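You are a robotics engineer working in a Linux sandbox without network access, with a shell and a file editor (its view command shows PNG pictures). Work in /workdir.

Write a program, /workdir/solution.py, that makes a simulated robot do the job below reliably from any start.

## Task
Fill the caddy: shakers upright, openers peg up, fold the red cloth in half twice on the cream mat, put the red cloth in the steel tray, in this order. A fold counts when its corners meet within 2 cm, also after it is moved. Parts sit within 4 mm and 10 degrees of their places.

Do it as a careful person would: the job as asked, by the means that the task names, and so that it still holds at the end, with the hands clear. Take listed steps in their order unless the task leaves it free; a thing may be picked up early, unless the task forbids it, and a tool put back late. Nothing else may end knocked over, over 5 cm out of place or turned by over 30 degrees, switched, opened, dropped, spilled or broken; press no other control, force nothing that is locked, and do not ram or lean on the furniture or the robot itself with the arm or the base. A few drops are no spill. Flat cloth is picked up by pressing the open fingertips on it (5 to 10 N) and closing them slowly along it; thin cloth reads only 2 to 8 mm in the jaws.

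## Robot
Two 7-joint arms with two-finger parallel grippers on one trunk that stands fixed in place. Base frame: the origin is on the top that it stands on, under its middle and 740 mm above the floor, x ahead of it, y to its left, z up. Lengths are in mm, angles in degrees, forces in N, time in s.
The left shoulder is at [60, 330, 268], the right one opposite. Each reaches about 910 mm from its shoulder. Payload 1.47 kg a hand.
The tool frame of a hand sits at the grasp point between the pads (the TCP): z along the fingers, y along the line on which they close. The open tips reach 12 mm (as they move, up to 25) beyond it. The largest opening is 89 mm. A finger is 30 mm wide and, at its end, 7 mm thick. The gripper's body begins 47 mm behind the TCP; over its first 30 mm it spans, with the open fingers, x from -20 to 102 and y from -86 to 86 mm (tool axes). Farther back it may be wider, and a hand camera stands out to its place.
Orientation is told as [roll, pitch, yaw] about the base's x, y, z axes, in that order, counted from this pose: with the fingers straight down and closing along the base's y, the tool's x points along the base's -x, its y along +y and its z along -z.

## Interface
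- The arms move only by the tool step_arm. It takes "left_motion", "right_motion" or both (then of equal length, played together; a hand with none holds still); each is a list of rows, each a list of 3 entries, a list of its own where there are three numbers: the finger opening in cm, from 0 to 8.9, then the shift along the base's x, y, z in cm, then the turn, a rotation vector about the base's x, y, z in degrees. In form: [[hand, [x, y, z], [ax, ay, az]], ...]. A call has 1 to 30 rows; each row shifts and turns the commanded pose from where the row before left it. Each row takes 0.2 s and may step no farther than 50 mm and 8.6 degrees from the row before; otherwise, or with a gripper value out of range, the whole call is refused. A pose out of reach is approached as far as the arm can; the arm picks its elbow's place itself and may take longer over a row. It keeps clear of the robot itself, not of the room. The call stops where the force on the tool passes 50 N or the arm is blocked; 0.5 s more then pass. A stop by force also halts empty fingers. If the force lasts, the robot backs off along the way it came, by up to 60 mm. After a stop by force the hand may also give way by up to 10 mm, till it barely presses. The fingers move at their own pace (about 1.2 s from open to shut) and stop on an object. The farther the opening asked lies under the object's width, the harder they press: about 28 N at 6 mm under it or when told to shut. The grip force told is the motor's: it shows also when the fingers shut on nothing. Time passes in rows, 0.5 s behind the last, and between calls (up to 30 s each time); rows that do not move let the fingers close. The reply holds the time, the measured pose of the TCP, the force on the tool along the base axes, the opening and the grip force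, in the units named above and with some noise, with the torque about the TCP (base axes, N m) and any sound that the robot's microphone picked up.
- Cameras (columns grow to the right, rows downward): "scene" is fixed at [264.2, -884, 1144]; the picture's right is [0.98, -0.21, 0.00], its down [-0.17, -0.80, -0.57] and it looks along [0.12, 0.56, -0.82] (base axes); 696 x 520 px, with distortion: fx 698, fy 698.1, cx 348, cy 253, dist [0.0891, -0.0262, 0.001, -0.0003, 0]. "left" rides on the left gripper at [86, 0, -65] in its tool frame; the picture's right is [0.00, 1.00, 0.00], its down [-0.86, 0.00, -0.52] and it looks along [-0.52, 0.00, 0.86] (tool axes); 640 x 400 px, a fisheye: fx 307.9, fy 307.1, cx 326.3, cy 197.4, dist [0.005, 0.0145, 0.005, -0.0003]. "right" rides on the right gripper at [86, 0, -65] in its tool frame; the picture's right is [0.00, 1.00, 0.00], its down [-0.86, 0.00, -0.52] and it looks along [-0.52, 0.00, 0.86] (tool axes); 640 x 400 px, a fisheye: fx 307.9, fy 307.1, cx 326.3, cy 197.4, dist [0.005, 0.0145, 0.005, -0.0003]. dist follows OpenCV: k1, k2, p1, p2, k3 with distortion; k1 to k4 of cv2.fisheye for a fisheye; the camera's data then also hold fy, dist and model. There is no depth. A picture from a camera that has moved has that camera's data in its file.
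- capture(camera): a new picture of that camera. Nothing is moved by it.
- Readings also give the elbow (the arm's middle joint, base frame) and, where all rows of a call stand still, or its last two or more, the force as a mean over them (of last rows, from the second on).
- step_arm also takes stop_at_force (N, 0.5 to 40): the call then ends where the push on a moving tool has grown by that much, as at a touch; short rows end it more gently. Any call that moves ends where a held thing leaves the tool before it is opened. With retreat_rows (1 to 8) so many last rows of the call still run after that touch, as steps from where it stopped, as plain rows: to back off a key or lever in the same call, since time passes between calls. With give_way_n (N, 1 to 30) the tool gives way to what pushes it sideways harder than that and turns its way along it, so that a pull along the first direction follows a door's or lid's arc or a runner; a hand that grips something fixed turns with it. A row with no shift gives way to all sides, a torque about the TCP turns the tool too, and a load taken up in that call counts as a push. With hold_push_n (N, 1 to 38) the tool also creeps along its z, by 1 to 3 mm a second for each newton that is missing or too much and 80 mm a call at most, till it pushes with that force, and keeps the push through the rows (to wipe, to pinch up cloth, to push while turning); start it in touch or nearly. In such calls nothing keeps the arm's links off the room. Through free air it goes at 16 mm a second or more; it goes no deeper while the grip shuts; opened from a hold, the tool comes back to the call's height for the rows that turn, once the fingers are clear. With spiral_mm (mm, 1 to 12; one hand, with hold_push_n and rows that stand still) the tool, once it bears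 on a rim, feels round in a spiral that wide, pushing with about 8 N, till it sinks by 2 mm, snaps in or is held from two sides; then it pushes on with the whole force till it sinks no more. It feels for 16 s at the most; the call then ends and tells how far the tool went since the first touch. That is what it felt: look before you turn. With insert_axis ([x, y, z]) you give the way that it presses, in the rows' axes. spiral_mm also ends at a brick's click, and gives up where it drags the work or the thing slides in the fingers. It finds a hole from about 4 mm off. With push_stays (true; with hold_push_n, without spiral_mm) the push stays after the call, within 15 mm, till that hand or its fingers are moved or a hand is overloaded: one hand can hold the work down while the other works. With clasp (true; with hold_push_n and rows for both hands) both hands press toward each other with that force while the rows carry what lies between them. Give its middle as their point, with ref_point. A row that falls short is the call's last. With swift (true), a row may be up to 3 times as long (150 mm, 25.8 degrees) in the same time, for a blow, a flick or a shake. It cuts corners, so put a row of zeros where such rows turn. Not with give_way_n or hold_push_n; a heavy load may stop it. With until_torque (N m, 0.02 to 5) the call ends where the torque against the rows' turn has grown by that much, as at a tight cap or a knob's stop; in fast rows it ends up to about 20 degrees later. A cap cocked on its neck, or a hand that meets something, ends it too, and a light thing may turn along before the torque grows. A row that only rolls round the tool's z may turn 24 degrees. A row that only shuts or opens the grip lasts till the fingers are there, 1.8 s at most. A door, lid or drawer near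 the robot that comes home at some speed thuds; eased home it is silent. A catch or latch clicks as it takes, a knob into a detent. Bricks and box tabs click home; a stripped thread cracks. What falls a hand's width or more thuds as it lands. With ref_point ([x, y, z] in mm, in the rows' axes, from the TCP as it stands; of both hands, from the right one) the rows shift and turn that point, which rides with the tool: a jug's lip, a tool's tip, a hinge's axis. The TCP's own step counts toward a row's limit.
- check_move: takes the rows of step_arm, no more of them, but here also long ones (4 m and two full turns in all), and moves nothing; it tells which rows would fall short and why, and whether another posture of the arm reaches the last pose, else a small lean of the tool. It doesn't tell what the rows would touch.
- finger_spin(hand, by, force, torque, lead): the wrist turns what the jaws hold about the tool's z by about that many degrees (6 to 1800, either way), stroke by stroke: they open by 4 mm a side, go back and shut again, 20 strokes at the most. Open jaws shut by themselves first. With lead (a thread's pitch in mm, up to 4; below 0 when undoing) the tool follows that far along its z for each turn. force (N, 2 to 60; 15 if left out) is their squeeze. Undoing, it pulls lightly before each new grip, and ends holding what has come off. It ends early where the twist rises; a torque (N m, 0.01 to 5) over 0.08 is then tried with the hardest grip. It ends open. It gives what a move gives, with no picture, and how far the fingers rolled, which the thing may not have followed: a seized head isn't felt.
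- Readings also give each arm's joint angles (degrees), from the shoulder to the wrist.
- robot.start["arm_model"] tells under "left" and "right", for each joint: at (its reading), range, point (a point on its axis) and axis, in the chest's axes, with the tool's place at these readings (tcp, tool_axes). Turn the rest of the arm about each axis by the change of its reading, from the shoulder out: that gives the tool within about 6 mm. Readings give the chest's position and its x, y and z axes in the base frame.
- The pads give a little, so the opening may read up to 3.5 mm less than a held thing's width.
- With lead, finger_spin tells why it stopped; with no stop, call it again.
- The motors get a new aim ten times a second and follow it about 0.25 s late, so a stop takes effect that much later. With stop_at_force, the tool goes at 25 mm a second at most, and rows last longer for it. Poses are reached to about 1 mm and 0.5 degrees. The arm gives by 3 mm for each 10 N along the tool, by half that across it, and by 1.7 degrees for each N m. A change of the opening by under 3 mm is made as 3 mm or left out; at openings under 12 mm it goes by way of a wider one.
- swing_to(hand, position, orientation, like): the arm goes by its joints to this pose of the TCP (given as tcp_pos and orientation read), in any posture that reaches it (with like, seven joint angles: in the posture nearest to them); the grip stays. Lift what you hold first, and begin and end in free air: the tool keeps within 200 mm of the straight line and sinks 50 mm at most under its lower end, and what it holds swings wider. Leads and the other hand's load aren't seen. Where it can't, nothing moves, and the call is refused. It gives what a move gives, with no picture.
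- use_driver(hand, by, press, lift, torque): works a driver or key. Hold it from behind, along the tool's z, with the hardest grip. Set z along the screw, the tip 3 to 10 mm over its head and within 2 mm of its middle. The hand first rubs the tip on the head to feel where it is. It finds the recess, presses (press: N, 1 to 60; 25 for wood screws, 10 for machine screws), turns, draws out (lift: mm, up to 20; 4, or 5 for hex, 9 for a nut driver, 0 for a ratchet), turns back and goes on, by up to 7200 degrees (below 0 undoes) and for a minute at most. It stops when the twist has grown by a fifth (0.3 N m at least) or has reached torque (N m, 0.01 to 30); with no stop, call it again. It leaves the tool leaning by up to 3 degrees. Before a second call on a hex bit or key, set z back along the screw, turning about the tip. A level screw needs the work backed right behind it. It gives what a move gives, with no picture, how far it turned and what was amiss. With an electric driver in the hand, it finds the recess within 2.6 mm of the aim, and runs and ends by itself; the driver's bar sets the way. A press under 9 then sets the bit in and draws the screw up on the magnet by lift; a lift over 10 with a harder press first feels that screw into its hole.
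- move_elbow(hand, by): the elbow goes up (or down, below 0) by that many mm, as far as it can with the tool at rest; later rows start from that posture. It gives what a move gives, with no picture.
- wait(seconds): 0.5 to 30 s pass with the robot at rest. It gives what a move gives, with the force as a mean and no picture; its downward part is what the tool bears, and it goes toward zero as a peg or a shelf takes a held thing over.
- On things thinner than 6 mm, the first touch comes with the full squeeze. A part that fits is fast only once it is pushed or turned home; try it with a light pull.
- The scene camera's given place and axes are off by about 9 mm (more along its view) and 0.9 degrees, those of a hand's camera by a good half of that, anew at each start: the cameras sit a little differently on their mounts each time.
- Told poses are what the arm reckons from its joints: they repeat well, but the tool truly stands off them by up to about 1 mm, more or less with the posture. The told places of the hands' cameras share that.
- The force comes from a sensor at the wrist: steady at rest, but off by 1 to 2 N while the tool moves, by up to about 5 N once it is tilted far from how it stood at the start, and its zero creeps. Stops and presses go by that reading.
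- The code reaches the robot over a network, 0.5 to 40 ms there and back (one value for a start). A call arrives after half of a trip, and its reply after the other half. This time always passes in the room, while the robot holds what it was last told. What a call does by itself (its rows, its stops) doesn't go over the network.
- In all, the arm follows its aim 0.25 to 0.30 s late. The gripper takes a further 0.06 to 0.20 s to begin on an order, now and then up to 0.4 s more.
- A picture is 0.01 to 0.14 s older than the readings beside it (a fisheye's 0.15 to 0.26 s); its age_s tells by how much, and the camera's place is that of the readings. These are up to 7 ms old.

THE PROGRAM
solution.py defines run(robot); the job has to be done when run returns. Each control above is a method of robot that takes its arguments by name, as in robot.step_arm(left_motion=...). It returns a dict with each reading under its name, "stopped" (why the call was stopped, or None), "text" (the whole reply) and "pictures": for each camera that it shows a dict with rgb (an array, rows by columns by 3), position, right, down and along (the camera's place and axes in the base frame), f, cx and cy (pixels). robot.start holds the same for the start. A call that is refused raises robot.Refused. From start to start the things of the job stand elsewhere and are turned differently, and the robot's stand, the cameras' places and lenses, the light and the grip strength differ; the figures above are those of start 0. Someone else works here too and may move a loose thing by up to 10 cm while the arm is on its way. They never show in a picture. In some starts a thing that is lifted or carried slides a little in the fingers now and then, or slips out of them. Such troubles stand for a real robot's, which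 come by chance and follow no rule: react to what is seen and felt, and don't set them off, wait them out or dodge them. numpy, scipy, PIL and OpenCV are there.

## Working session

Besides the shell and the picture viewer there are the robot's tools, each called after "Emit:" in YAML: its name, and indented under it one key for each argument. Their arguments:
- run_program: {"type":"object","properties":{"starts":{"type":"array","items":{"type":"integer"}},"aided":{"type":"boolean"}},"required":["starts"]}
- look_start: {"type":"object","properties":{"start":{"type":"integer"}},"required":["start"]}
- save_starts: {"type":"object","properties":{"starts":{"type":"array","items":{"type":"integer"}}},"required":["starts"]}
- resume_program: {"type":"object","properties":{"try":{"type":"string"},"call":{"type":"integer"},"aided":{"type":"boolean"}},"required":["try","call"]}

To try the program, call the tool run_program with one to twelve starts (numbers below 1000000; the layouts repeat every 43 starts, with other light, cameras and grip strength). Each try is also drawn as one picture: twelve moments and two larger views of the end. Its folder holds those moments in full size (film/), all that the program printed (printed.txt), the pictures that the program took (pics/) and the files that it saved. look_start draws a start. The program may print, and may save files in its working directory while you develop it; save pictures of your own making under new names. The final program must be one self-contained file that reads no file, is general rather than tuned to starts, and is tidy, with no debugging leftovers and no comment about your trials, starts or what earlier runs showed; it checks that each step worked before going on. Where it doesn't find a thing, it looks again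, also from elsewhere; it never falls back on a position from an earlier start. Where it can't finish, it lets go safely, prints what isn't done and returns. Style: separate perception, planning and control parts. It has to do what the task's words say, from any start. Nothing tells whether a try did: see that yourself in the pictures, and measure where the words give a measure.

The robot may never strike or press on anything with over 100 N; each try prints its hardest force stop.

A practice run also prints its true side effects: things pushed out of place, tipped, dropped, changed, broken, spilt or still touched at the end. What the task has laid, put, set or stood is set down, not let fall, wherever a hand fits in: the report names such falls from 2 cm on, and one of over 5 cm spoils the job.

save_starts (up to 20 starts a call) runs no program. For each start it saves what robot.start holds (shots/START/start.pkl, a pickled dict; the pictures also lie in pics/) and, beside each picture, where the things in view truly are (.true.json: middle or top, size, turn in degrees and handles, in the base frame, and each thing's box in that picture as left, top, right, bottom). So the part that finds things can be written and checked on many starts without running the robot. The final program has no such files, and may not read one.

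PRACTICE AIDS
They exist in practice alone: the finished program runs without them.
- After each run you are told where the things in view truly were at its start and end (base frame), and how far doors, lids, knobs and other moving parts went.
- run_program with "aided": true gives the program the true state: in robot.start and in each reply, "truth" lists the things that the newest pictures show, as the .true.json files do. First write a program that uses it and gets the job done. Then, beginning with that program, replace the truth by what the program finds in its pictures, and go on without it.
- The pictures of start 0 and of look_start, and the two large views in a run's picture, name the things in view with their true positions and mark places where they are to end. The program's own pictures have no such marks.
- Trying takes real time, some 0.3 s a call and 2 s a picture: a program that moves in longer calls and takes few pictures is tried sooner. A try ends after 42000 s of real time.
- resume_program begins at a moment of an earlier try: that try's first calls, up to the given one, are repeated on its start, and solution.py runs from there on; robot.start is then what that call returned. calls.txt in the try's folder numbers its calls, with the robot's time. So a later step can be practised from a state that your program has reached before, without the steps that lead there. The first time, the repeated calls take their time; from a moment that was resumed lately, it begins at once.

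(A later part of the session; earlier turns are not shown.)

```bash
cd /workdir; cut -c1-200 runs/034_start37/out.txt | head -150; ls runs/034_start37 runs/034_start37/film
```

```text
{}
#1 [3.4] step_arm10  l p[260.4, 329.3, 340.8] o[0.2, -0.1, 60.0] F[0.0, 0.1, 0.3] w88.8 g0.0 j[11, -55, -6, 140, -5, 96, -113] (8s)
#2 [9.5] swing_to {'hand': 'left', 'position': [260.0, 330.0, 340.0], 'like': [-0.04, -55.07, 0.0, 139.91, 0.0, 95.16, 119.95], 'orientation': [0.0, 0.0, -60.0]} l p[260.3, 329.9, 339.5] o[0.0, 0.0, -
#3 [12.0] step_arm10  r p[418.3, -392.0, 313.1] o[-0.1, 0.0, 80.0] F[-0.3, 0.2, 0.0] w88.8 g0.0 j[-41, -26, 26, 125, 11, 78, 80] (7s)
#4 [16.1] step_arm17  r p[309.6, -249.3, 319.9] o[0.2, 31.1, -180.0] F[0.3, 0.1, -0.4] w88.8 g0.0 j[5, -75, 15, 160, 8, 64, 11] (10s)
#5 [17.3] swing_to {'hand': 'right', 'position': [309.6, -249.3, 319.9], 'like': [29.65, -71.63, 0.0, 159.79, -16.31, 65.17, 33.0], 'orientation': [0.2, 31.1, -180.0]} r p[309.2, -249.6, 320.1] o[-0.1
#6 capture right
#7 [21.0] step_arm15  r p[300.3, -209.7, 299.1] o[0.3, 31.3, 90.1] F[-0.4, 0.0, -0.2] w88.8 g0.0 j[-10, -38, 44, 131, -3, 92, 114] (9s)
#8 [22.3] swing_to {'hand': 'right', 'position': [300.3, -209.7, 299.1], 'like': [19.62, -27.06, 21.8, 130.8, -14.51, 94.47, 128.9], 'orientation': [0.3, 31.3, 90.1]} r p[300.5, -210.1, 298.7] o[0.2, 
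#9 [23.6] swing_to {'hand': 'right', 'position': [300.3, -209.7, 299.1], 'like': [46.49, -25.02, 0.0, 130.25, -20.98, 97.76, 137.89], 'orientation': [0.3, 31.3, 90.1]} r p[300.2, -209.9, 298.8] o[0.1,
#10 capture right
#11 [28.1] step_arm12  r p[422.3, 62.8, 143.7] o[0.2, 31.0, 89.4] F[-0.3, 0.2, -0.3] w88.8 g0.1 j[50, 39, 8, 76, -21, 92, 152] (11s)
#12 capture right
#13 [32.9] step_arm20  r p[392.7, -5.2, 284.3] o[0.0, 31.2, -136.0] F[0.6, 0.1, -0.3] w88.8 g0.1 j[49, -23, -4, 142, -4, 29, 3] (12s)
#14 capture right
#15 [35.3] step_arm8  r p[404.4, -39.0, 157.4] o[-0.1, 15.8, -105.8] F[0.4, -0.1, 0.1] w88.8 g0.0 j[59, -6, -22, 140, 13, 34, -47] (6s)
#16 [36.5] swing_to {'hand': 'right', 'position': [404.4, -39.0, 157.4], 'like': [37.34, -5.64, 0.0, 139.82, 17.18, 34.12, -50.24], 'orientation': [-0.1, 15.8, -105.8]} r p[404.2, -38.9, 157.0] o[-0.1
#17 capture right
#18 [60.1] step_arm11  r p[276.7, -239.0, 165.5] o[0.0, -31.8, -140.1] F[-0.7, -0.1, 0.3] w60.0 g0.0 j[27, -14, 2, 142, -6, 83, -9] (49s)
#19 capture right
  seen salt shaker [ 272.5 -242.5    0. ] (array([ 271.4, -241.2,    0. ]), 0.0)
#20 [62.0] step_arm4  r p[276.3, -237.5, 106.7] o[-0.2, -32.3, -140.0] F[-0.7, 0.0, 0.3] w60.0 g0.0 j[26, -7, 2, 146, -6, 72, -8] (4s)
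#21 capture right
  again 0.78 [0. 0. 0.]
#22 [64.7] step_arm10 {'stop_at_force': 9.0} r p[275.3, -237.6, 61.6] o[0.4, -32.1, -140.3] F[-0.7, -0.1, 0.3] w60.0 g0.1 j[26, 0, 2, 148, -7, 63, -6] (6s)
#23 [66.6] step_arm1  r p[275.2, -237.6, 61.7] o[0.3, -32.1, -139.8] F[-0.6, -0.1, 0.7] w36.1 g26.8 j[26, 0, 3, 149, -7, 63, -6] (5s)
#24 [69.8] step_arm11  r p[195.5, -298.0, 106.0] o[-0.1, -31.9, -179.6] F[-0.5, -0.2, -0.5] w36.1 g26.5 j[14, -27, -7, 164, 1, 75, 7] (10s)
#25 capture right
  caddy [ 309.  -337.9   32. ] 0.3 share 0.91 shift [-1.2 -0.3  0. ]
#26 [71.8] step_arm6  r p[213.9, -338.3, 105.2] o[-0.1, -31.9, -179.5] F[-0.3, -0.2, -0.6] w36.1 g27.6 j[9, -23, -11, 161, -5, 74, 2] (6s)
#27 [72.6] step_arm1  r p[214.0, -338.3, 105.3] o[-0.1, -31.9, -179.5] F[-0.4, -0.1, -0.5] w36.1 g27.2 j[9, -23, -11, 161, -5, 74, 2] (3s)
#28 [76.5] step_arm17 {'stop_at_force': 4.0} r p[213.8, -338.3, 67.6] o[-0.1, -31.9, -179.5] F[-0.5, -0.1, 0.8] w36.1 g27.1 j[9, -16, -11, 163, -4, 65, 1] (12s) STOP stopped in row 17 (right hand): th
  inserted 0 [-0.3  0.1 -0.1]
#29 [77.2] step_arm1  r p[213.8, -338.3, 68.3] o[-0.1, -31.9, -179.5] F[-0.5, -0.3, -0.4] w36.1 g27.4 j[9, -16, -11, 163, -4, 65, 2] (2s)
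#30 [78.4] step_arm1  r p[214.7, -338.5, 68.5] o[0.4, -32.1, -179.8] F[-0.4, -0.1, 0.2] w44.9 g0.0 j[9, -16, -11, 163, -4, 65, 2] (3s)
#31 [79.1] step_arm1  r p[225.9, -338.0, 90.4] o[-0.1, -31.8, -179.5] F[-0.5, -0.6, 0.3] w44.9 g0.1 j[9, -18, -11, 160, -4, 70, 2] (2s)
#32 [80.3] step_arm3  r p[226.4, -338.3, 164.7] o[-0.1, -31.7, -179.5] F[-0.4, -0.3, 0.1] w44.9 g0.1 j[8, -28, -10, 154, -4, 86, 2] (3s)
#33 [84.7] step_arm8  r p[354.6, -231.1, 165.1] o[-0.2, -12.3, -169.8] F[-0.4, -0.1, 0.1] w52.9 g0.0 j[18, -17, 0, 143, 2, 66, 6] (9s)
#34 capture right
  seen mint shaker [ 352. -232.    0.] (array([ 351.9, -231. ,    0. ]), 0.0)
#35 [86.5] step_arm4  r p[353.6, -231.1, 108.7] o[0.1, -11.8, -169.8] F[-0.3, 0.2, 0.1] w52.9 g0.0 j[18, -11, 0, 148, 2, 54, 6] (4s)
#36 capture right
  again 0.87 [0. 0. 0.]
#37 [89.3] step_arm10 {'stop_at_force': 9.0} r p[354.6, -229.8, 63.6] o[0.1, -11.9, -170.3] F[-0.2, 0.0, 0.1] w52.9 g0.1 j[18, -4, 0, 150, 2, 45, 6] (6s)
#38 [91.2] step_arm1  r p[354.5, -229.8, 63.5] o[0.1, -11.9, -170.3] F[-0.3, 0.0, 0.2] w28.3 g27.2 j[18, -4, 0, 150, 2, 45, 6] (5s)
#39 [93.3] step_arm9  r p[275.2, -332.5, 107.4] o[-0.4, -11.7, -179.0] F[-0.2, -0.1, 0.6] w20.7 g0.1 j[6, -32, -8, 166, -5, 58, 2] (6s) STOP stopped in row 6 (right hand): the held thing left the tool
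#40 [94.1] step_arm1  r p[275.2, -332.4, 108.4] o[-0.3, -11.7, -179.0] F[-0.2, 0.1, 0.0] w20.7 g0.0 j[6, -32, -8, 165, -5, 59, 2] (2s)
#41 [95.2] step_arm1  r p[275.3, -332.4, 108.4] o[-0.3, -11.7, -179.0] F[-0.1, 0.2, 0.0] w38.0 g0.1 j[6, -32, -8, 165, -5, 59, 2] (2s)
#42 [96.0] step_arm1  r p[280.2, -332.6, 133.2] o[-0.3, -11.7, -179.0] F[0.0, -0.3, 0.1] w38.0 g0.0 j[6, -35, -7, 162, -4, 64, 2] (2s)
#43 [96.7] step_arm1  r p[280.2, -332.7, 165.4] o[-0.3, -11.6, -179.0] F[0.0, 0.0, 0.2] w38.0 g0.0 j[6, -38, -7, 159, -4, 71, 2] (2s)
Looking again, because a move was stopped: stopped in row 6 (right hand): the held thing left the tool; the commanded pose is now the measured one.
#44 [101.1] step_arm18  r p[290.5, -371.7, 199.5] o[-0.1, 31.0, -75.2] F[0.3, -0.2, 0.0] w38.0 g0.0 j[29, -50, -53, 150, -9, 79, -109] (9s)
#45 [102.5] swing_to {'hand': 'right', 'position': [290.5, -371.7, 199.5], 'like': [-1.94, -32.13, -26.65, 149.86, 10.49, 79.27, -131.15], 'orientation': [-0.1, 31.0, -75.2]} r p[290.6, -371.8, 199.6]
#46 [103.8] swing_to {'hand': 'right', 'position': [290.5, -371.7, 199.5], 'like': [-31.33, -28.34, 0.0, 148.99, 20.97, 83.31, -143.28], 'orientation': [-0.1, 31.0, -75.2]} r p[290.9, -372.0, 199.2] o
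#47 capture right
#48 [107.9] step_arm17  r p[309.2, -249.7, 319.9] o[-0.4, 31.1, 179.8] F[0.6, 0.1, -0.4] w38.0 g0.2 j[-34, -90, 28, 157, 42, 82, -21] (9s)
#49 [109.4] swing_to {'hand': 'right', 'position': [309.2, -249.7, 319.9], 'like': [5.26, -75.03, 14.2, 160.34, 8.31, 63.46, 11.18], 'orientation': [-0.4, 31.1, 179.8]} r p[309.5, -249.7, 319.6] o[-0.
#50 [110.6] swing_to {'hand': 'right', 'position': [309.2, -249.7, 319.9], 'like': [29.65, -71.63, 0.0, 159.79, -16.31, 65.17, 33.0], 'orientation': [-0.4, 31.1, 179.8]} r p[309.5, -249.7, 319.9] o[-0
#51 capture right
#52 [114.3] step_arm15  r p[299.9, -209.6, 299.3] o[0.0, 31.0, 90.1] F[-0.3, 0.1, 0.1] w38.0 g0.2 j[-10, -38, 43, 132, -3, 91, 114] (8s)
#53 [115.6] swing_to {'hand': 'right', 'position': [299.9, -209.6, 299.3], 'like': [19.71, -27.51, 21.7, 131.08, -14.39, 94.18, 128.77], 'orientation': [0.0, 31.0, 90.1]} r p[300.3, -210.1, 299.4] o[0
#54 [116.8] swing_to {'hand': 'right', 'position': [299.9, -209.6, 299.3], 'like': [46.49, -25.02, 0.0, 130.25, -20.98, 97.76, 137.89], 'orientation': [0.0, 31.0, 90.1]} r p[300.1, -209.6, 299.4] o[-0
#55 capture right
#56 [124.8] step_arm30  r p[330.0, -372.7, 220.4] o[-0.1, 31.1, -59.7] F[0.1, -0.2, 0.0] w38.0 g0.0 j[66, -74, -66, 134, -31, 96, -92] (17s)
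#57 [126.5] swing_to {'hand': 'right', 'position': [330.0, -372.7, 220.4], 'like': [24.95, -25.41, -44.2, 137.05, 4.66, 83.99, -134.63], 'orientation': [-0.1, 31.1, -59.7]} r p[329.7, -372.5, 219.6] o
#58 [127.8] swing_to {'hand': 'right', 'position': [330.0, -372.7, 220.4], 'like': [-0.12, -19.02, -22.1, 136.71, 12.35, 85.59, -143.59], 'orientation': [-0.1, 31.1, -59.7]} r p[330.0, -372.3, 220.0] 
#59 [129.0] swing_to {'hand': 'right', 'position': [330.0, -372.7, 220.4], 'like': [-24.26, -17.62, 0.0, 136.23, 17.35, 87.61, -149.44], 'orientation': [-0.1, 31.1, -59.7]} r p[330.4, -372.5, 220.7] o
#60 capture right
  check 0.71 [0] 1
#61 [140.8] step_arm18  r p[443.7, -251.3, 165.4] o[0.2, 0.1, -170.1] F[0.0, 0.1, -0.2] w69.9 g0.1 j[-29, -13, 40, 139, 10, 52, -6] (26s)
#62 [142.0] swing_to {'hand': 'right', 'position': [443.7, -251.3, 165.4], 'like': [-8.49, -10.88, 19.75, 138.91, 4.42, 51.34, -1.74], 'orientation': [0.2, 0.1, -170.1]} r p[443.5, -251.5, 165.6] o[0.
#63 [143.1] swing_to {'hand': 'right', 'position': [443.7, -251.3, 165.4], 'like': [11.71, -9.96, 0.0, 138.71, -0.0, 51.25, 1.69], 'orientation': [0.2, 0.1, -170.1]} r p[443.6, -251.4, 165.8] o[0.1, 0
#64 capture right
  seen spice shaker [ 444.5 -250.5    0. ] (array([ 443.9, -249.5,    0. ]), 0.0)
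#65 [145.0] step_arm4  r p[444.0, -249.8, 106.3] o[0.1, 0.0, -170.1] F[0.1, -0.1, -0.1] w69.9 g0.1 j[9, -3, 3, 143, 0, 40, 2] (5s)
#66 capture right
  again 0.93 [2. 0. 0.]
#67 [147.8] step_arm10 {'stop_at_force': 9.0} r p[443.8, -249.2, 63.1] o[0.1, 0.1, -170.1] F[0.0, 0.3, 0.0] w69.9 g0.1 j[9, 3, 3, 145, -1, 32, 2] (7s)
#68 [149.7] step_arm1  r p[443.8, -249.2, 63.2] o[0.1, 0.1, -170.1] F[-0.1, 0.1, 0.2] w45.3 g27.0 j[9, 3, 3, 145, 0, 32, 2] (6s)
#69 [152.2] step_arm8  r p[347.7, -316.9, 106.5] o[-0.3, -0.1, -169.4] F[0.2, 0.6, 0.2] w46.5 g28.0 j[7, -25, -5, 163, -3, 42, -6] (11s)
#70 capture right
  caddy [ 307.9 -338.9   32. ] 1.1 share 0.18 shift [-1.9  0.1  0. ]
#71 [155.2] step_arm7  r p[443.9, -249.8, 100.5] o[0.3, 0.0, -170.0] F[-0.1, 0.0, -0.8] w46.5 g28.7 j[11, -3, 0, 143, 0, 39, 2] (11s)
#72 [157.7] step_arm15 {'stop_at_force': 4.0} r p[444.8, -249.8, 79.3] o[-0.1, 0.2, -170.0] F[-0.1, -0.3, 0.4] w46.0 g27.7 j[11, 0, 0, 144, 0, 35, 2] (9s) STOP stopped in row 10 (right hand): the forc
#73 [158.4] step_arm1  r p[443.5, -249.5, 80.1] o[-0.1, 0.2, -169.9] F[-0.1, -0.1, -0.5] w46.0 g28.2 j[11, 0, 0, 144, 0, 35, 2] (4s)
#74 [159.4] step_arm1  r p[444.6, -250.0, 80.0] o[-0.1, 0.2, -169.9] F[-0.1, -0.1, 0.1] w55.2 g0.2 j[11, 0, 0, 144, 0, 35, 2] (3s)
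#75 [160.3] step_arm2  r p[444.5, -250.1, 105.3] o[-0.1, 0.2, -169.9] F[0.2, 0.1, -0.2] w55.2 g0.1 j[11, -3, 0, 143, 0, 40, 2] (2s)
#76 [161.3] step_arm2  r p[444.2, -250.4, 165.6] o[-0.1, 0.1, -170.4] F[-0.1, 0.1, -0.1] w55.2 g0.1 j[11, -10, 1, 139, 0, 51, 2] (3s)
Looking again, because the caddy is not where it was.
#77 [163.4] step_arm7  r p[381.8, -232.9, 214.2] o[0.2, 15.9, 165.1] F[0.2, 0.1, -0.3] w55.2 g0.0 j[9, -37, 12, 155, -2, 48, 36] (5s)
#78 [164.4] swing_to {'hand': 'right', 'position': [381.8, -232.9, 214.2], 'like': [21.76, -36.14, 0.0, 155.37, -12.72, 48.53, 44.17], 'orientation': [0.2, 15.9, 165.1]} r p[381.8, -233.2, 214.3] o[0.
#79 capture right
#80 [166.5] step_arm7  r p[310.0, -249.6, 319.5] o[-0.1, 31.0, 179.7] F[0.6, 0.3, -0.4] w55.2 g0.1 j[27, -72, 2, 160, -14, 64, 31] (5s)
#81 capture right
#82 [170.2] step_arm15  r p[299.7, -209.4, 300.5] o[0.0, 30.9, 90.2] F[-0.4, 0.3, -0.2] w55.2 g0.1 j[-11, -39, 44, 132, -2, 92, 113] (9s)
#83 [171.5] swing_to {'hand': 'right', 'position': [299.7, -209.4, 300.5], 'like': [19.37, -27.7, 21.95, 130.97, -14.23, 94.25, 128.45], 'orientation': [0.0, 30.9, 90.2]} r p[299.4, -209.5, 300.5] o[-
#84 [172.8] swing_to {'hand': 'right', 'position': [299.7, -209.4, 300.5], 'like': [46.49, -25.02, 0.0, 130.25, -20.98, 97.76, 137.89], 'orientation': [0.0, 30.9, 90.2]} r p[299.5, -209.5, 300.5] o[-0
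#85 capture right
#86 [176.5] step_arm8  r p[331.3, -324.2, 222.0] o[0.1, 31.1, 52.8] F[-0.7, 0.1, 0.2] w55.2 g0.1 j[27, -18, -10, 136, -20, 89, 151] (9s)
#87 [177.5] swing_to {'hand': 'right', 'position': [331.3, -324.2, 222.0], 'like': [16.91, -18.22, 0.0, 136.79, -17.55, 87.54, 149.06], 'orientation': [0.1, 31.1, 52.8]} r p[331.3, -324.0, 222.1] o[0.
#88 capture right
  check 0.52 [0] 1
#89 [192.9] step_arm21  r p[466.3, -240.7, 164.6] o[-0.3, 0.0, -170.1] F[0.2, -0.1, -0.4] w69.9 g0.0 j[30, -6, -18, 134, -2, 51, 4] (36s)
#90 [194.0] swing_to {'hand': 'right', 'position': [466.3, -240.7, 164.6], 'like': [12.44, -5.5, 0.0, 134.07, -0.0, 51.43, 2.43], 'orientation': [-0.3, 0.0, -170.1]} r p[466.3, -240.8, 164.6] o[-0.3, 
#91 capture right
  seen spice shaker [ 466.5 -240.5    0. ] (array([ 464.6, -239.9,    0. ]), 0.0)
#92 [195.9] step_arm4  r p[464.3, -239.2, 107.6] o[0.0, -0.1, -169.7] F[0.0, 0.1, -0.3] w69.9 g0.1 j[19, 0, -6, 138, 0, 41, 2] (4s)
#93 capture right
  again 0.95 [2. 0. 0.]
#94 [198.8] step_arm11 {'stop_at_force': 9.0} r p[464.6, -240.5, 62.0] o[0.0, -0.1, -170.2] F[0.1, 0.0, 0.0] w69.9 g0.0 j[18, 7, -6, 140, 1, 33, 2] (7s)
#95 [200.7] step_arm1  r p[464.7, -240.5, 62.2] o[0.0, -0.1, -170.2] F[0.1, 0.0, 0.2] w45.3 g26.7 j[18, 7, -6, 140, 1, 33, 2] (6s)
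#96 [203.3] step_arm9  r p[364.1, -329.0, 106.5] o[0.3, 0.3, -177.5] F[0.2, 0.0, -0.9] w45.3 g27.6 j[5, -21, -5, 160, -3, 41, 0] (10s)
#97 capture right
  caddy [ 306.  -356.4   32. ] -7.5 share 0.75 shift [-1.1 -0.2  0. ]
#98 [205.3] step_arm6  r p[402.9, -369.8, 106.1] o[-0.3, 0.0, -177.3] F[0.0, 0.1, -0.8] w45.3 g27.1 j[3, -12, -10, 152, -3, 40, -7] (8s)
#99 [206.1] step_arm1  r p[403.2, -368.7, 105.7] o[0.2, -0.2, -177.3] F[0.0, 0.2, -0.6] w45.3 g27.1 j[3, -12, -9, 152, -3, 40, -6] (3s)
#100 [210.1] step_arm17 {'stop_at_force': 4.0} r p[403.5, -369.6, 68.4] o[-0.3, 0.0, -177.4] F[0.0, 0.3, 0.3] w45.3 g27.3 j[3, -6, -10, 154, -1, 32, -8] (16s) STOP stopped in row 17 (right hand): the 
  inserted 4 [ 0.4 -0.4  0.2]
#101 [210.8] step_arm1  r p[403.2, -369.6, 69.0] o[-0.3, 0.0, -177.3] F[-0.2, 0.0, -0.8] w45.3 g27.8 j[3, -6, -10, 154, -1, 32, -8] (2s)
#102 [212.0] step_arm1  r p[403.2, -369.6, 69.0] o[-0.3, 0.0, -177.3] F[-0.1, 0.1, -0.2] w55.2 g0.1 j[3, -6, -10, 154, -1, 32, -8] (3s)
#103 [212.9] step_arm2  r p[403.2, -369.4, 94.7] o[-0.3, 0.0, -177.3] F[0.0, 0.0, -0.5] w55.2 g0.0 j[3, -10, -10, 153, -2, 38, -8] (2s)
#104 [214.1] step_arm3  r p[403.7, -369.5, 165.6] o[-0.3, 0.1, -177.3] F[0.0, 0.2, 0.0] w55.2 g0.0 j[2, -20, -9, 147, -3, 52, -7] (3s)
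#105 [227.7] step_arm9  r p[375.9, -174.0, 164.2] o[0.2, -25.0, 172.1] F[-0.4, -0.4, 0.2] w30.4 g0.0 j[14, 0, 6, 127, 11, 76, 22] (30s)
#106 capture right
  seen opener [ 325.1 -167.1   10. ] (array([ 325.5, -167.3,   10. ]), 1.0)
#107 [229.6] step_arm5  r p[376.9, -173.8, 56.1] o[0.1, -25.0, 172.6] F[-0.2, -0.1, 0.4] w30.4 g0.0 j[14, 12, 6, 132, 12, 59, 20] (5s)
#108 capture right
  again 0.99 [-2.   0.2  0. ]
#109 [231.7] step_arm7 {'stop_at_force': 9.0} r p[376.9, -173.9, 30.7] o[0.2, -25.0, 173.1] F[-0.3, -0.2, 0.2] w30.4 g0.1 j[14, 16, 6, 133, 11, 55, 19] (5s)
#110 [233.6] step_arm1  r p[377.0, -173.8, 30.6] o[-0.1, -24.9, 173.2] F[-0.4, -0.3, 0.3] w17.9 g22.2 j[14, 16, 6, 133, 12, 55, 18] (6s)
#111 [239.8] step_arm27  r p[350.6, -365.0, 96.4] o[0.2, 64.7, -47.2] F[-0.1, -0.5, 0.2] w17.9 g23.0 j[-36, 29, 12, 116, 17, 96, -163] (23s)
#112 capture right
  caddy [ 306.7 -356.9   32. ] -7.6 share 0.66 shift [ 0.7 -0.3  0. ]
#113 [241.8] step_arm6  r p[270.7, -365.4, 95.5] o[-0.3, 65.2, -47.7] F[-0.1, -0.7, 0.2] w17.9 g22.2 j[-39, 19, 10, 132, 15, 92, -168] (7s)
#114 [242.5] step_arm1  r p[270.7, -365.4, 95.5] o[0.3, 64.7, -47.2] F[-0.1, -0.8, 0.2] w17.9 g22.0 j[-39, 19, 10, 132, 15, 92, -169] (3s)
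#115 [246.4] step_arm17 {'stop_at_force': 4.0} r p[271.2, -365.5, 58.3] o[-0.3, 65.2, -47.7] F[0.1, -0.7, 0.9] w17.9 g22.3 j[-39, 25, 10, 131, 14, 87, -169] (14s) STOP stopped in row 17 (right hand): 
  inserted 1 [ 0.2 -0.1  0.4]
#116 [247.1] step_arm1  r p[271.1, -365.5, 59.5] o[-0.3, 65.2, -47.7] F[-0.1, -0.5, 0.3] w17.9 g23.0 j[-39, 25, 10, 131, 14, 87, -169] (3s)
#117 [248.1] step_arm1  r p[271.1, -365.5, 59.5] o[-0.3, 65.2, -47.8] F[-0.2, -0.5, 0.4] w29.2 g0.0 j[-39, 25, 10, 131, 14, 87, -169] (3s)
#118 [248.8] step_arm1  r p[286.3, -381.7, 69.7] o[-0.3, 65.2, -47.8] F[-0.3, -0.8, 0.4] w29.2 g0.1 j[-39, 26, 9, 127, 13, 91, -169] (2s)
#119 [250.0] step_arm3  r p[286.9, -382.4, 165.7] o[-0.3, 65.0, -47.7] F[-0.1, -0.6, 0.7] w29.2 g0.1 j[-40, 13, 10, 126, 15, 104, -167] (3s)
#120 [272.2] step_arm24  r p[240.7, -178.6, 164.9] o[0.3, -24.7, 176.0] F[-0.2, 0.0, 0.2] w29.2 g0.1 j[-26, -38, 49, 148, 33, 87, 4] (47s)
#121 [273.5] swing_to {'hand': 'right', 'position': [240.7, -178.6, 164.9], 'like': [1.81, -26.88, 24.55, 149.91, 21.41, 79.09, 17.11], 'orientation': [0.3, -24.7, 176.0]} r p[241.2, -178.8, 164.9] o[
#122 [274.8] swing_to {'hand': 'right', 'position': [240.7, -178.6, 164.9], 'like': [27.5, -24.37, 0.0, 150.45, 13.15, 75.97, 25.79], 'orientation': [0.3, -24.7, 176.0]} r p[240.7, -178.9, 164.9] o[0.
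#123 capture right
  seen opener [ 189.9 -175.5   10. ] (array([ 190. , -175.2,   10. ]), -1.0)
#124 [276.6] step_arm5  r p[241.3, -179.4, 55.6] o[0.1, -25.2, 175.0] F[-0.4, -0.1, 0.3] w29.2 g0.0 j[27, -8, 2, 158, 17, 53, 20] (4s)
#125 capture right
  again 0.99 [ 2.  -0.2  0. ]
#126 [278.5] step_arm6 {'stop_at_force': 9.0} r p[240.7, -180.1, 30.9] o[0.2, -24.7, 174.9] F[-0.3, -0.3, 0.3] w29.2 g0.0 j[28, -3, 2, 159, 19, 47, 19] (4s)
runs/034_start37:
calls.txt
film
film.png
log.pkl
mount.pkl
out.txt
pics
printed.txt
solution.py
stages.pkl

runs/034_start37/film:
00_0s.png
01_28s.png
02_85s.png
03_109s.png
04_150s.png
05_214s.png
06_287s.png
07_399s.png
08_498s.png
09_617s.png
10_855s.png
11_928s.png
```

```bash
cd /workdir; cat src/35_plan.py; cat src/05_things.py
```

```text
# ---------------------------------------------------------------- planning: ways, looks and parts

HOVER = 165.0            # height of the TCP from which a part is measured and approached
ENTRY = 12.0             # height of a carried part's foot over the caddy before it goes in
SWINGS = (0.0, 25.0, -25.0)
WIDE_SWINGS = (*SWINGS, 55.0, -55.0)
SIDE_LEANS = (0.0, 8.0, -8.0)        # of the hand, to get at a part that lies close beside a tall thing


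def ranked(arm, room, poses, opening, costs, least_gap=1.0, swing=0.0):
    """The usable poses as (cost, pose, joints), with tight places and strained postures last."""
    joints, slack = arm.postures(poses, swing)
    gaps = clearances(arm, room, poses, joints, opening)
    strain = np.maximum(25 - slack, 0) / 8 + np.maximum(20 - abs(joints[:, 5]), 0) / 5 + abs(swing) / 25
    costs = np.array(costs) + strain + abs(joints[:, 4]) / 60 + abs(joints[:, 6]) / 200 + np.maximum(16 - gaps, 0) / 3
    return [(costs[i], arm.wound(poses[i], joints[i]), joints[i]) for i in np.argsort(costs)
            if slack[i] > 4 and gaps[i] >= least_gap]


def passable(arm, room, joints, way, opening, least_gap=1.0):
    """The posture at the end of a way that the arm can follow without touching anything, or None."""
    path = arm.follow(joints, way)
    if len(path) == len(way) and clearances(arm, room, way, path, opening).min() >= least_gap:
        return path[-1]
    return None


def plan_travel(arm, room, start, joints, goal, opening):
    """A way through the free air to a pose: up, round the shoulder and down. None if there is none."""
    for inward, rise in itertools.product((0, 60), (0, 60, 130)):
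        ends = [pose.at_height(max(pose.point[2], HOVER + rise)) for pose in (start, goal)]
        way = straight(start, ends[0]) + arm.arc(*ends, inward) + straight(ends[1], goal)
        postures, slack = arm.postures(way)
        if passable(arm, room, joints, way, opening) is not None or (
                slack.min() > 2 and abs(np.diff(postures, axis=0)).max() < 60
                and clearances(arm, room, way, postures, opening).min() >= 1.0):
            return way
    return None


def plan_looks(arm, room, target, distance, yaws, aims):
    """Poses from which the camera sees the target, best from straight above. By the aims it may
    look past the target, which brings that out of the way of the fingers."""
    poses, costs = [], []
    for yaw, lean in itertools.product(yaws, (0, 15, 30, 45)):
        place = target + distance * (np.cos(np.radians(lean)) * UP - np.sin(np.radians(lean)) * heading(yaw))
        for aim in aims:
            pose = Pose(place, yaw, CAMERA_LEAN - lean - aim).carrying(CAMERA, place)
            if pose.point[2] >= HOVER - 25:
                poses.append(pose)
                costs.append(lean / 12 + aim / 40)
    return [choice[1:] for choice in ranked(arm, room, poses, WIDEST, costs, 15.0)] if poses else []


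@dataclass(frozen=True)
class Transfer:
    """How a part gets to its goal. `joints` is the posture over the grip."""
    grip: Pose
    joints: np.ndarray
    opening: float
    seat: Pose           # with the part at its goal


def grip_on(part, yaw, tilt, lean):
    """The pose that grips an upright part by its upper half, or a lying one near its head.
    About a lying one the hand may lean aside."""
    kind, reach = part.kind, tip_reach(2 * part.kind.radius)
    pose = Pose(part.foot, yaw, tilt)
    if part.upright:
        return pose.carrying(UP * (reach - 13), part.foot + UP * (kind.length - 21))
    # The fingers' lowest corner ends under the part's axis, and the corner nearest to its foot
    # far enough from the foot to stay above the caddy.
    corners = np.array([[x, 0.0, reach] for x in (-FINGER_HALF_WIDTH, FINGER_HALF_WIDTH)]) @ pose.axes.T
    along = CADDY_TOP - CADDY_FLOOR + 1.5 - (corners @ part.axis).min()
    depth = min(kind.radius - 2 - (kind.radius + 10) * np.radians(abs(lean)), 12.0)
    pose = pose.moved(part.axis * along - UP * (depth + corners[:, 2].min()))
    return pose.turned(part.axis * lean, part.foot) if lean else pose


def grip_choices(part, goal):
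    """Ways to hold a part, as (cost, tilt and yaws at the grip, tilt and yaws at the goal)."""
    any_yaw, angle = np.arange(0, 360, 10), bearing(part.axis)
    if part.upright:
        return [(abs(tilt) / 12, tilt, any_yaw, tilt, any_yaw) for tilt in (0, -12, -22, -32, 15)]
    if goal.upright:
        return ([(abs(tilt + 25) / 10, tilt, [angle + 180], tilt + 90, any_yaw) for tilt in (-15, -20, -25, -30)]
                + [(3.0, tilt, [angle], tilt - 90, any_yaw) for tilt in (55, 62)])
    return [(abs(tilt) / 12, tilt, [angle + turn], tilt, [bearing(goal.axis) + turn])
            for tilt in (0, -20, -30, 20, 40, 55) for turn in (0, 180)]


def plan_carry(arm, room, load, start, joints, goal):
    """The lowest clear way on which the hand brings its load to a pose, and the posture there; or None."""
    for rise in (0, 20, 45, 75, 110):
        ends = [pose.at_height(max(start.point[2], goal.point[2]) + rise) for pose in (start, goal)]
        across = arm.arc(*ends)
        if room.gaps(placed_balls([ends[0], *across], part_balls(load))).min() >= ENTRY - 3:
            way = straight(start, ends[0], 25.0) + across + straight(ends[1], goal, 25.0)
            path = arm.follow(joints, way)
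            if len(path) < len(way):
                break
            if clearances(arm, room, way, path, 2 * load.kind.radius).min() >= 1.0:
                return way, path[-1]
    return None


def entry_of(seat):
    return seat.moved(UP * (CADDY_TOP - CADDY_FLOOR + ENTRY))


def sightings(arm, room, load, seat):
    """Poses near a seat from which the camera sees the load's hole past the load, the best first."""
    rim = ring(level(seat.to_base(load.foot), CADDY_TOP), load.kind.radius + 5, 8)
    poses, costs = [], []
    shifts = np.arange(-120.0, 121.0, 20.0)
    for x, y, rise in itertools.product(shifts, shifts, (0.0, 54.0)):
        pose = entry_of(seat).moved([x, y, rise])
        eye, held = pose.to_base(CAMERA), load.carried_by(pose)
        right, down, along = ((rim - eye) @ pose.axes @ CAMERA_AXES).T
        if ((abs(right) < 0.8 * along).all() and (abs(down / along + 0.2) < 0.4).all()
                and not hidden(eye, rim, [held, *room.seated]).any() and room.gaps(part_balls(held)) > ENTRY - 3):
            poses.append(pose)
            costs.append(np.linalg.norm((rim.mean(axis=0) - eye)[:2]) / 20 + np.hypot(x, y) / 80 + rise / 25
                         + max(25 - room.inland(held.foot), 0) / 20)
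    found = [choice for swing in SWINGS if poses
             for choice in ranked(arm, room, poses, 2 * load.kind.radius, costs, swing=swing)[:2]]
    return [pose for _, pose, _ in sorted(found, key=lambda choice: choice[0]) if abs(pose.yaw - seat.yaw) < 1]


def plan_sighting(arm, room, load, start, joints, seat):
    """The way to a sighting from which the hand gets on to the seat, or None."""
    for pose in sightings(arm, room, load, seat)[:3]:
        there = plan_carry(arm, room, load, start, joints, pose)
        if there is not None and plan_lowering(arm, room, load, pose, there[1], seat) is not None:
            return there[0]
    return None


def plan_lowering(arm, room, load, start, joints, seat):
    """The way to just over a seat to which the hand can then go straight down, or None."""
    way, posture = plan_carry(arm, room, load, start, joints, entry_of(seat)) or (None, None)
    if way is None or passable(arm, room, posture, straight(way[-1], seat), 2 * load.kind.radius) is None:
        return None
    return way


def plan_seats(arm, room, goal, foot, tilt, yaws):
    """Poses, as (cost, pose), that hold a part at its goal; `foot` is its foot in the tool frame."""
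    turn = room.caddy.angle if goal.upright else 0.0
    seats = [Pose(goal.foot, yaw + turn, tilt).carrying(foot, goal.foot) for yaw in yaws]
    found = {}
    for swing in SWINGS:
        for cost, seat, _ in ranked(arm, room, seats, 2 * goal.kind.radius + 10, [0] * len(seats), swing=swing):
            found.setdefault(round(seat.yaw), (cost, seat))
    return sorted(found.values(), key=lambda choice: choice[0])[:10]


def plan_grips(arm, room, part, tilt, yaws):
    """Grips to which the open hand can go straight down, as (cost, transfer without a seat, posture at the grip)."""
    opening = 2 * part.kind.radius + (24 if part.upright else 10)
    ways = list(itertools.product(yaws, (0,) if part.upright else SIDE_LEANS))
    grips, costs = [grip_on(part, yaw, tilt, lean) for yaw, lean in ways], [abs(lean) / 1.5 for _, lean in ways]
    for swing in WIDE_SWINGS:
        for cost, grip, _ in ranked(arm, room, grips, opening, costs, swing=swing)[:6]:
            hover = grip.at_height(HOVER)
            (joints,), (slack,) = arm.postures([hover], swing)
            if slack > 4 and abs(arm.wound(hover, joints).yaw - hover.yaw) < 1:
                lowered = passable(arm, room, joints, [hover, *straight(hover, grip, 25.0)], opening)
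                if lowered is not None:
                    yield cost + max(12 - abs(lowered[5]), 0) / 3, Transfer(grip, joints, opening, None), lowered


def plan_transfer(arm, room, part, goal):
    """The best way to bring a part to a goal in the caddy or on the table, or None."""
    others = room.without(part)
    plan_way = plan_sighting if goal.in_caddy else plan_lowering
    pairs = []
    for cost, tilt, yaws, seat_tilt, seat_yaws in grip_choices(part, goal):
        starts = list(itertools.islice(plan_grips(arm, others, part, tilt, yaws), 6 if part.upright else 12))
        if starts:
            ends = plan_seats(arm, others, goal, starts[0][1].grip.to_tool(part.foot), seat_tilt, seat_yaws)
            pairs += [(cost + a + b + abs(start.grip.yaw - seat.yaw) / 150, replace(start, seat=seat), posture)
                      for (a, start, posture), (b, seat) in itertools.product(starts, ends)]
    for _, transfer, posture in sorted(pairs, key=lambda pair: pair[0])[:40]:
        if plan_way(arm, others, part.held_in(transfer.grip), transfer.grip, posture, transfer.seat) is not None:
            return transfer
    return None


def plan_shunt(arm, room, part, goal):
    """A way to move an awkward part to a free place from which it can reach its goal, or None."""
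    others = room.without(part)
    if not any(next(plan_grips(arm, others, part, tilt, yaws), None) for _, tilt, yaws, *_ in grip_choices(part, part)):
        return None
    moved = []
    for place in Grid(room.caddy.at(0), (500, 500), 35.0, room.caddy.angle).points.reshape(-1, 3):
        away = heading(bearing(place - arm.shoulder))
        moved.append(Part(part.kind, level(place, 0), UP) if part.upright else
                     Part(part.kind, level(place, part.kind.radius) - away * part.kind.length / 2, away))
    moved.sort(key=lambda there: np.linalg.norm(there.middle - part.middle) / 3
               + abs(np.linalg.norm(level(there.middle - arm.shoulder, 0)) - 360))
    for there in itertools.islice(filter(others.bare, moved), 10):
        transfer = plan_transfer(arm, room, part, there)
        if transfer is not None and plan_transfer(arm, others, there, goal) is not None:
            return there, transfer
    return None


# ---------------------------------------------------------------- the things of the job

@dataclass(frozen=True)
class Kind:
    """A round part. Its axis runs from its foot to its head: a cap or a peg."""
    name: str
    colours: tuple           # that its body may show
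    radius: float
    length: float
    body: float              # length from the foot to the head
    head_radius: float
    head_colour: str


SALT = Kind("salt shaker", ("cream", "steel"), 18.0, 74.0, 62.0, 18.0, "steel")
MINT = Kind("mint shaker", ("mint",), 14.5, 74.0, 62.0, 14.5, "steel")
SPICE = Kind("spice shaker", ("spice",), 23.0, 74.0, 62.0, 23.0, "steel")
OPENER = Kind("opener", ("orange",), 10.0, 82.0, 55.0, 5.5, "orange")

CAP_HOLES_HEIGHT = 75.0      # of the holes in a shaker's cap, over its foot
CADDY_SIZE = (260.0, 66.0)
CADDY_TOP = 32.0
CADDY_FLOOR = 6.0
# Each hole of the caddy: its part, its place along the caddy and its radius.
HOLES = ((SALT, -100.0, 19.2), (OPENER, -50.0, 11.0), (MINT, -3.0, 15.8),
         (OPENER, 44.0, 11.0), (SPICE, 98.0, 24.2))
MAT_SIZE = (440.0, 326.0)
MAT_TOP = 4.0
TRAY_SIZE = (270.0, 210.0)
TRAY_RIM = 20.0
TRAY_FLOOR = 4.0
CLOTH_SIZE = (383.0, 283.0)
CLOTH_TOP = 5.5


@dataclass(frozen=True)
class Placed:
    """A level thing: its middle and the direction of its long side."""
    middle: np.ndarray
    angle: float

    def at(self, along, across=0.0):
        along, across = np.asarray(along)[..., None], np.asarray(across)[..., None]
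        return self.middle + along * heading(self.angle) + across * heading(self.angle + 90)

    def corners(self, size):
        return self.at(*(np.array([[-1, 1, 1, -1], [-1, -1, 1, 1]]) * np.array(size)[:, None] / 2))

    def local(self, points):
        return (points - self.middle) @ np.array([heading(self.angle), heading(self.angle + 90)]).T


@dataclass(frozen=True)
class Part:
    kind: Kind
    foot: np.ndarray
    axis: np.ndarray

    @property
    def upright(self):
        return self.axis[2] > 0.7

    @property
    def in_caddy(self):
        return self.upright and self.foot[2] == CADDY_FLOOR

    @property
    def middle(self):
        return self.foot + self.axis * self.kind.length / 2

    def circle(self, along, radius, count):
        """Points round the axis, at a distance from the foot."""
        aside = heading(bearing(self.axis) + 90)
        return self.foot + ring(UP * along, radius, count) @ np.array([aside, np.cross(self.axis, aside), self.axis])

    def shifted(self, shift, turn):
        """The part moved, and turned about the upright through its middle."""
        axis = Rotation.from_euler("z", turn, degrees=True).apply(self.axis)
        return Part(self.kind, self.middle + shift - axis * self.kind.length / 2, axis)

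    def held_in(self, pose):
        """The part in the tool frame, centred by the jaws."""
        return Part(self.kind, pose.to_tool(self.foot) * (1, 0, 1), unit(self.axis @ pose.axes * (1, 0, 1)))

    def carried_by(self, pose):
        """A part of the tool frame in the base frame."""
        return Part(self.kind, pose.to_base(self.foot), pose.axes @ self.axis)


def seated(caddy, hole):
    """The part of a hole, as it is to stand there."""
    return Part(HOLES[hole][0], level(caddy.at(HOLES[hole][1]), CADDY_FLOOR), UP)


@dataclass(frozen=True)
class Cloth:
    """The cloth's outline from above. Along the mat, its corners are: near right, far right, far left, near left."""
    corners: np.ndarray

    @property
    def middle(self):
        return self.corners.mean(axis=0)

    @property
    def sides(self):
        """The lengths of its sides, in two pairs of (along the mat, across it)."""
        return np.linalg.norm(np.roll(self.corners, -1, axis=0) - self.corners, axis=1).reshape(2, 2)

    def measures(self, size, tolerance):
        return abs(self.sides - size).max() < tolerance
```

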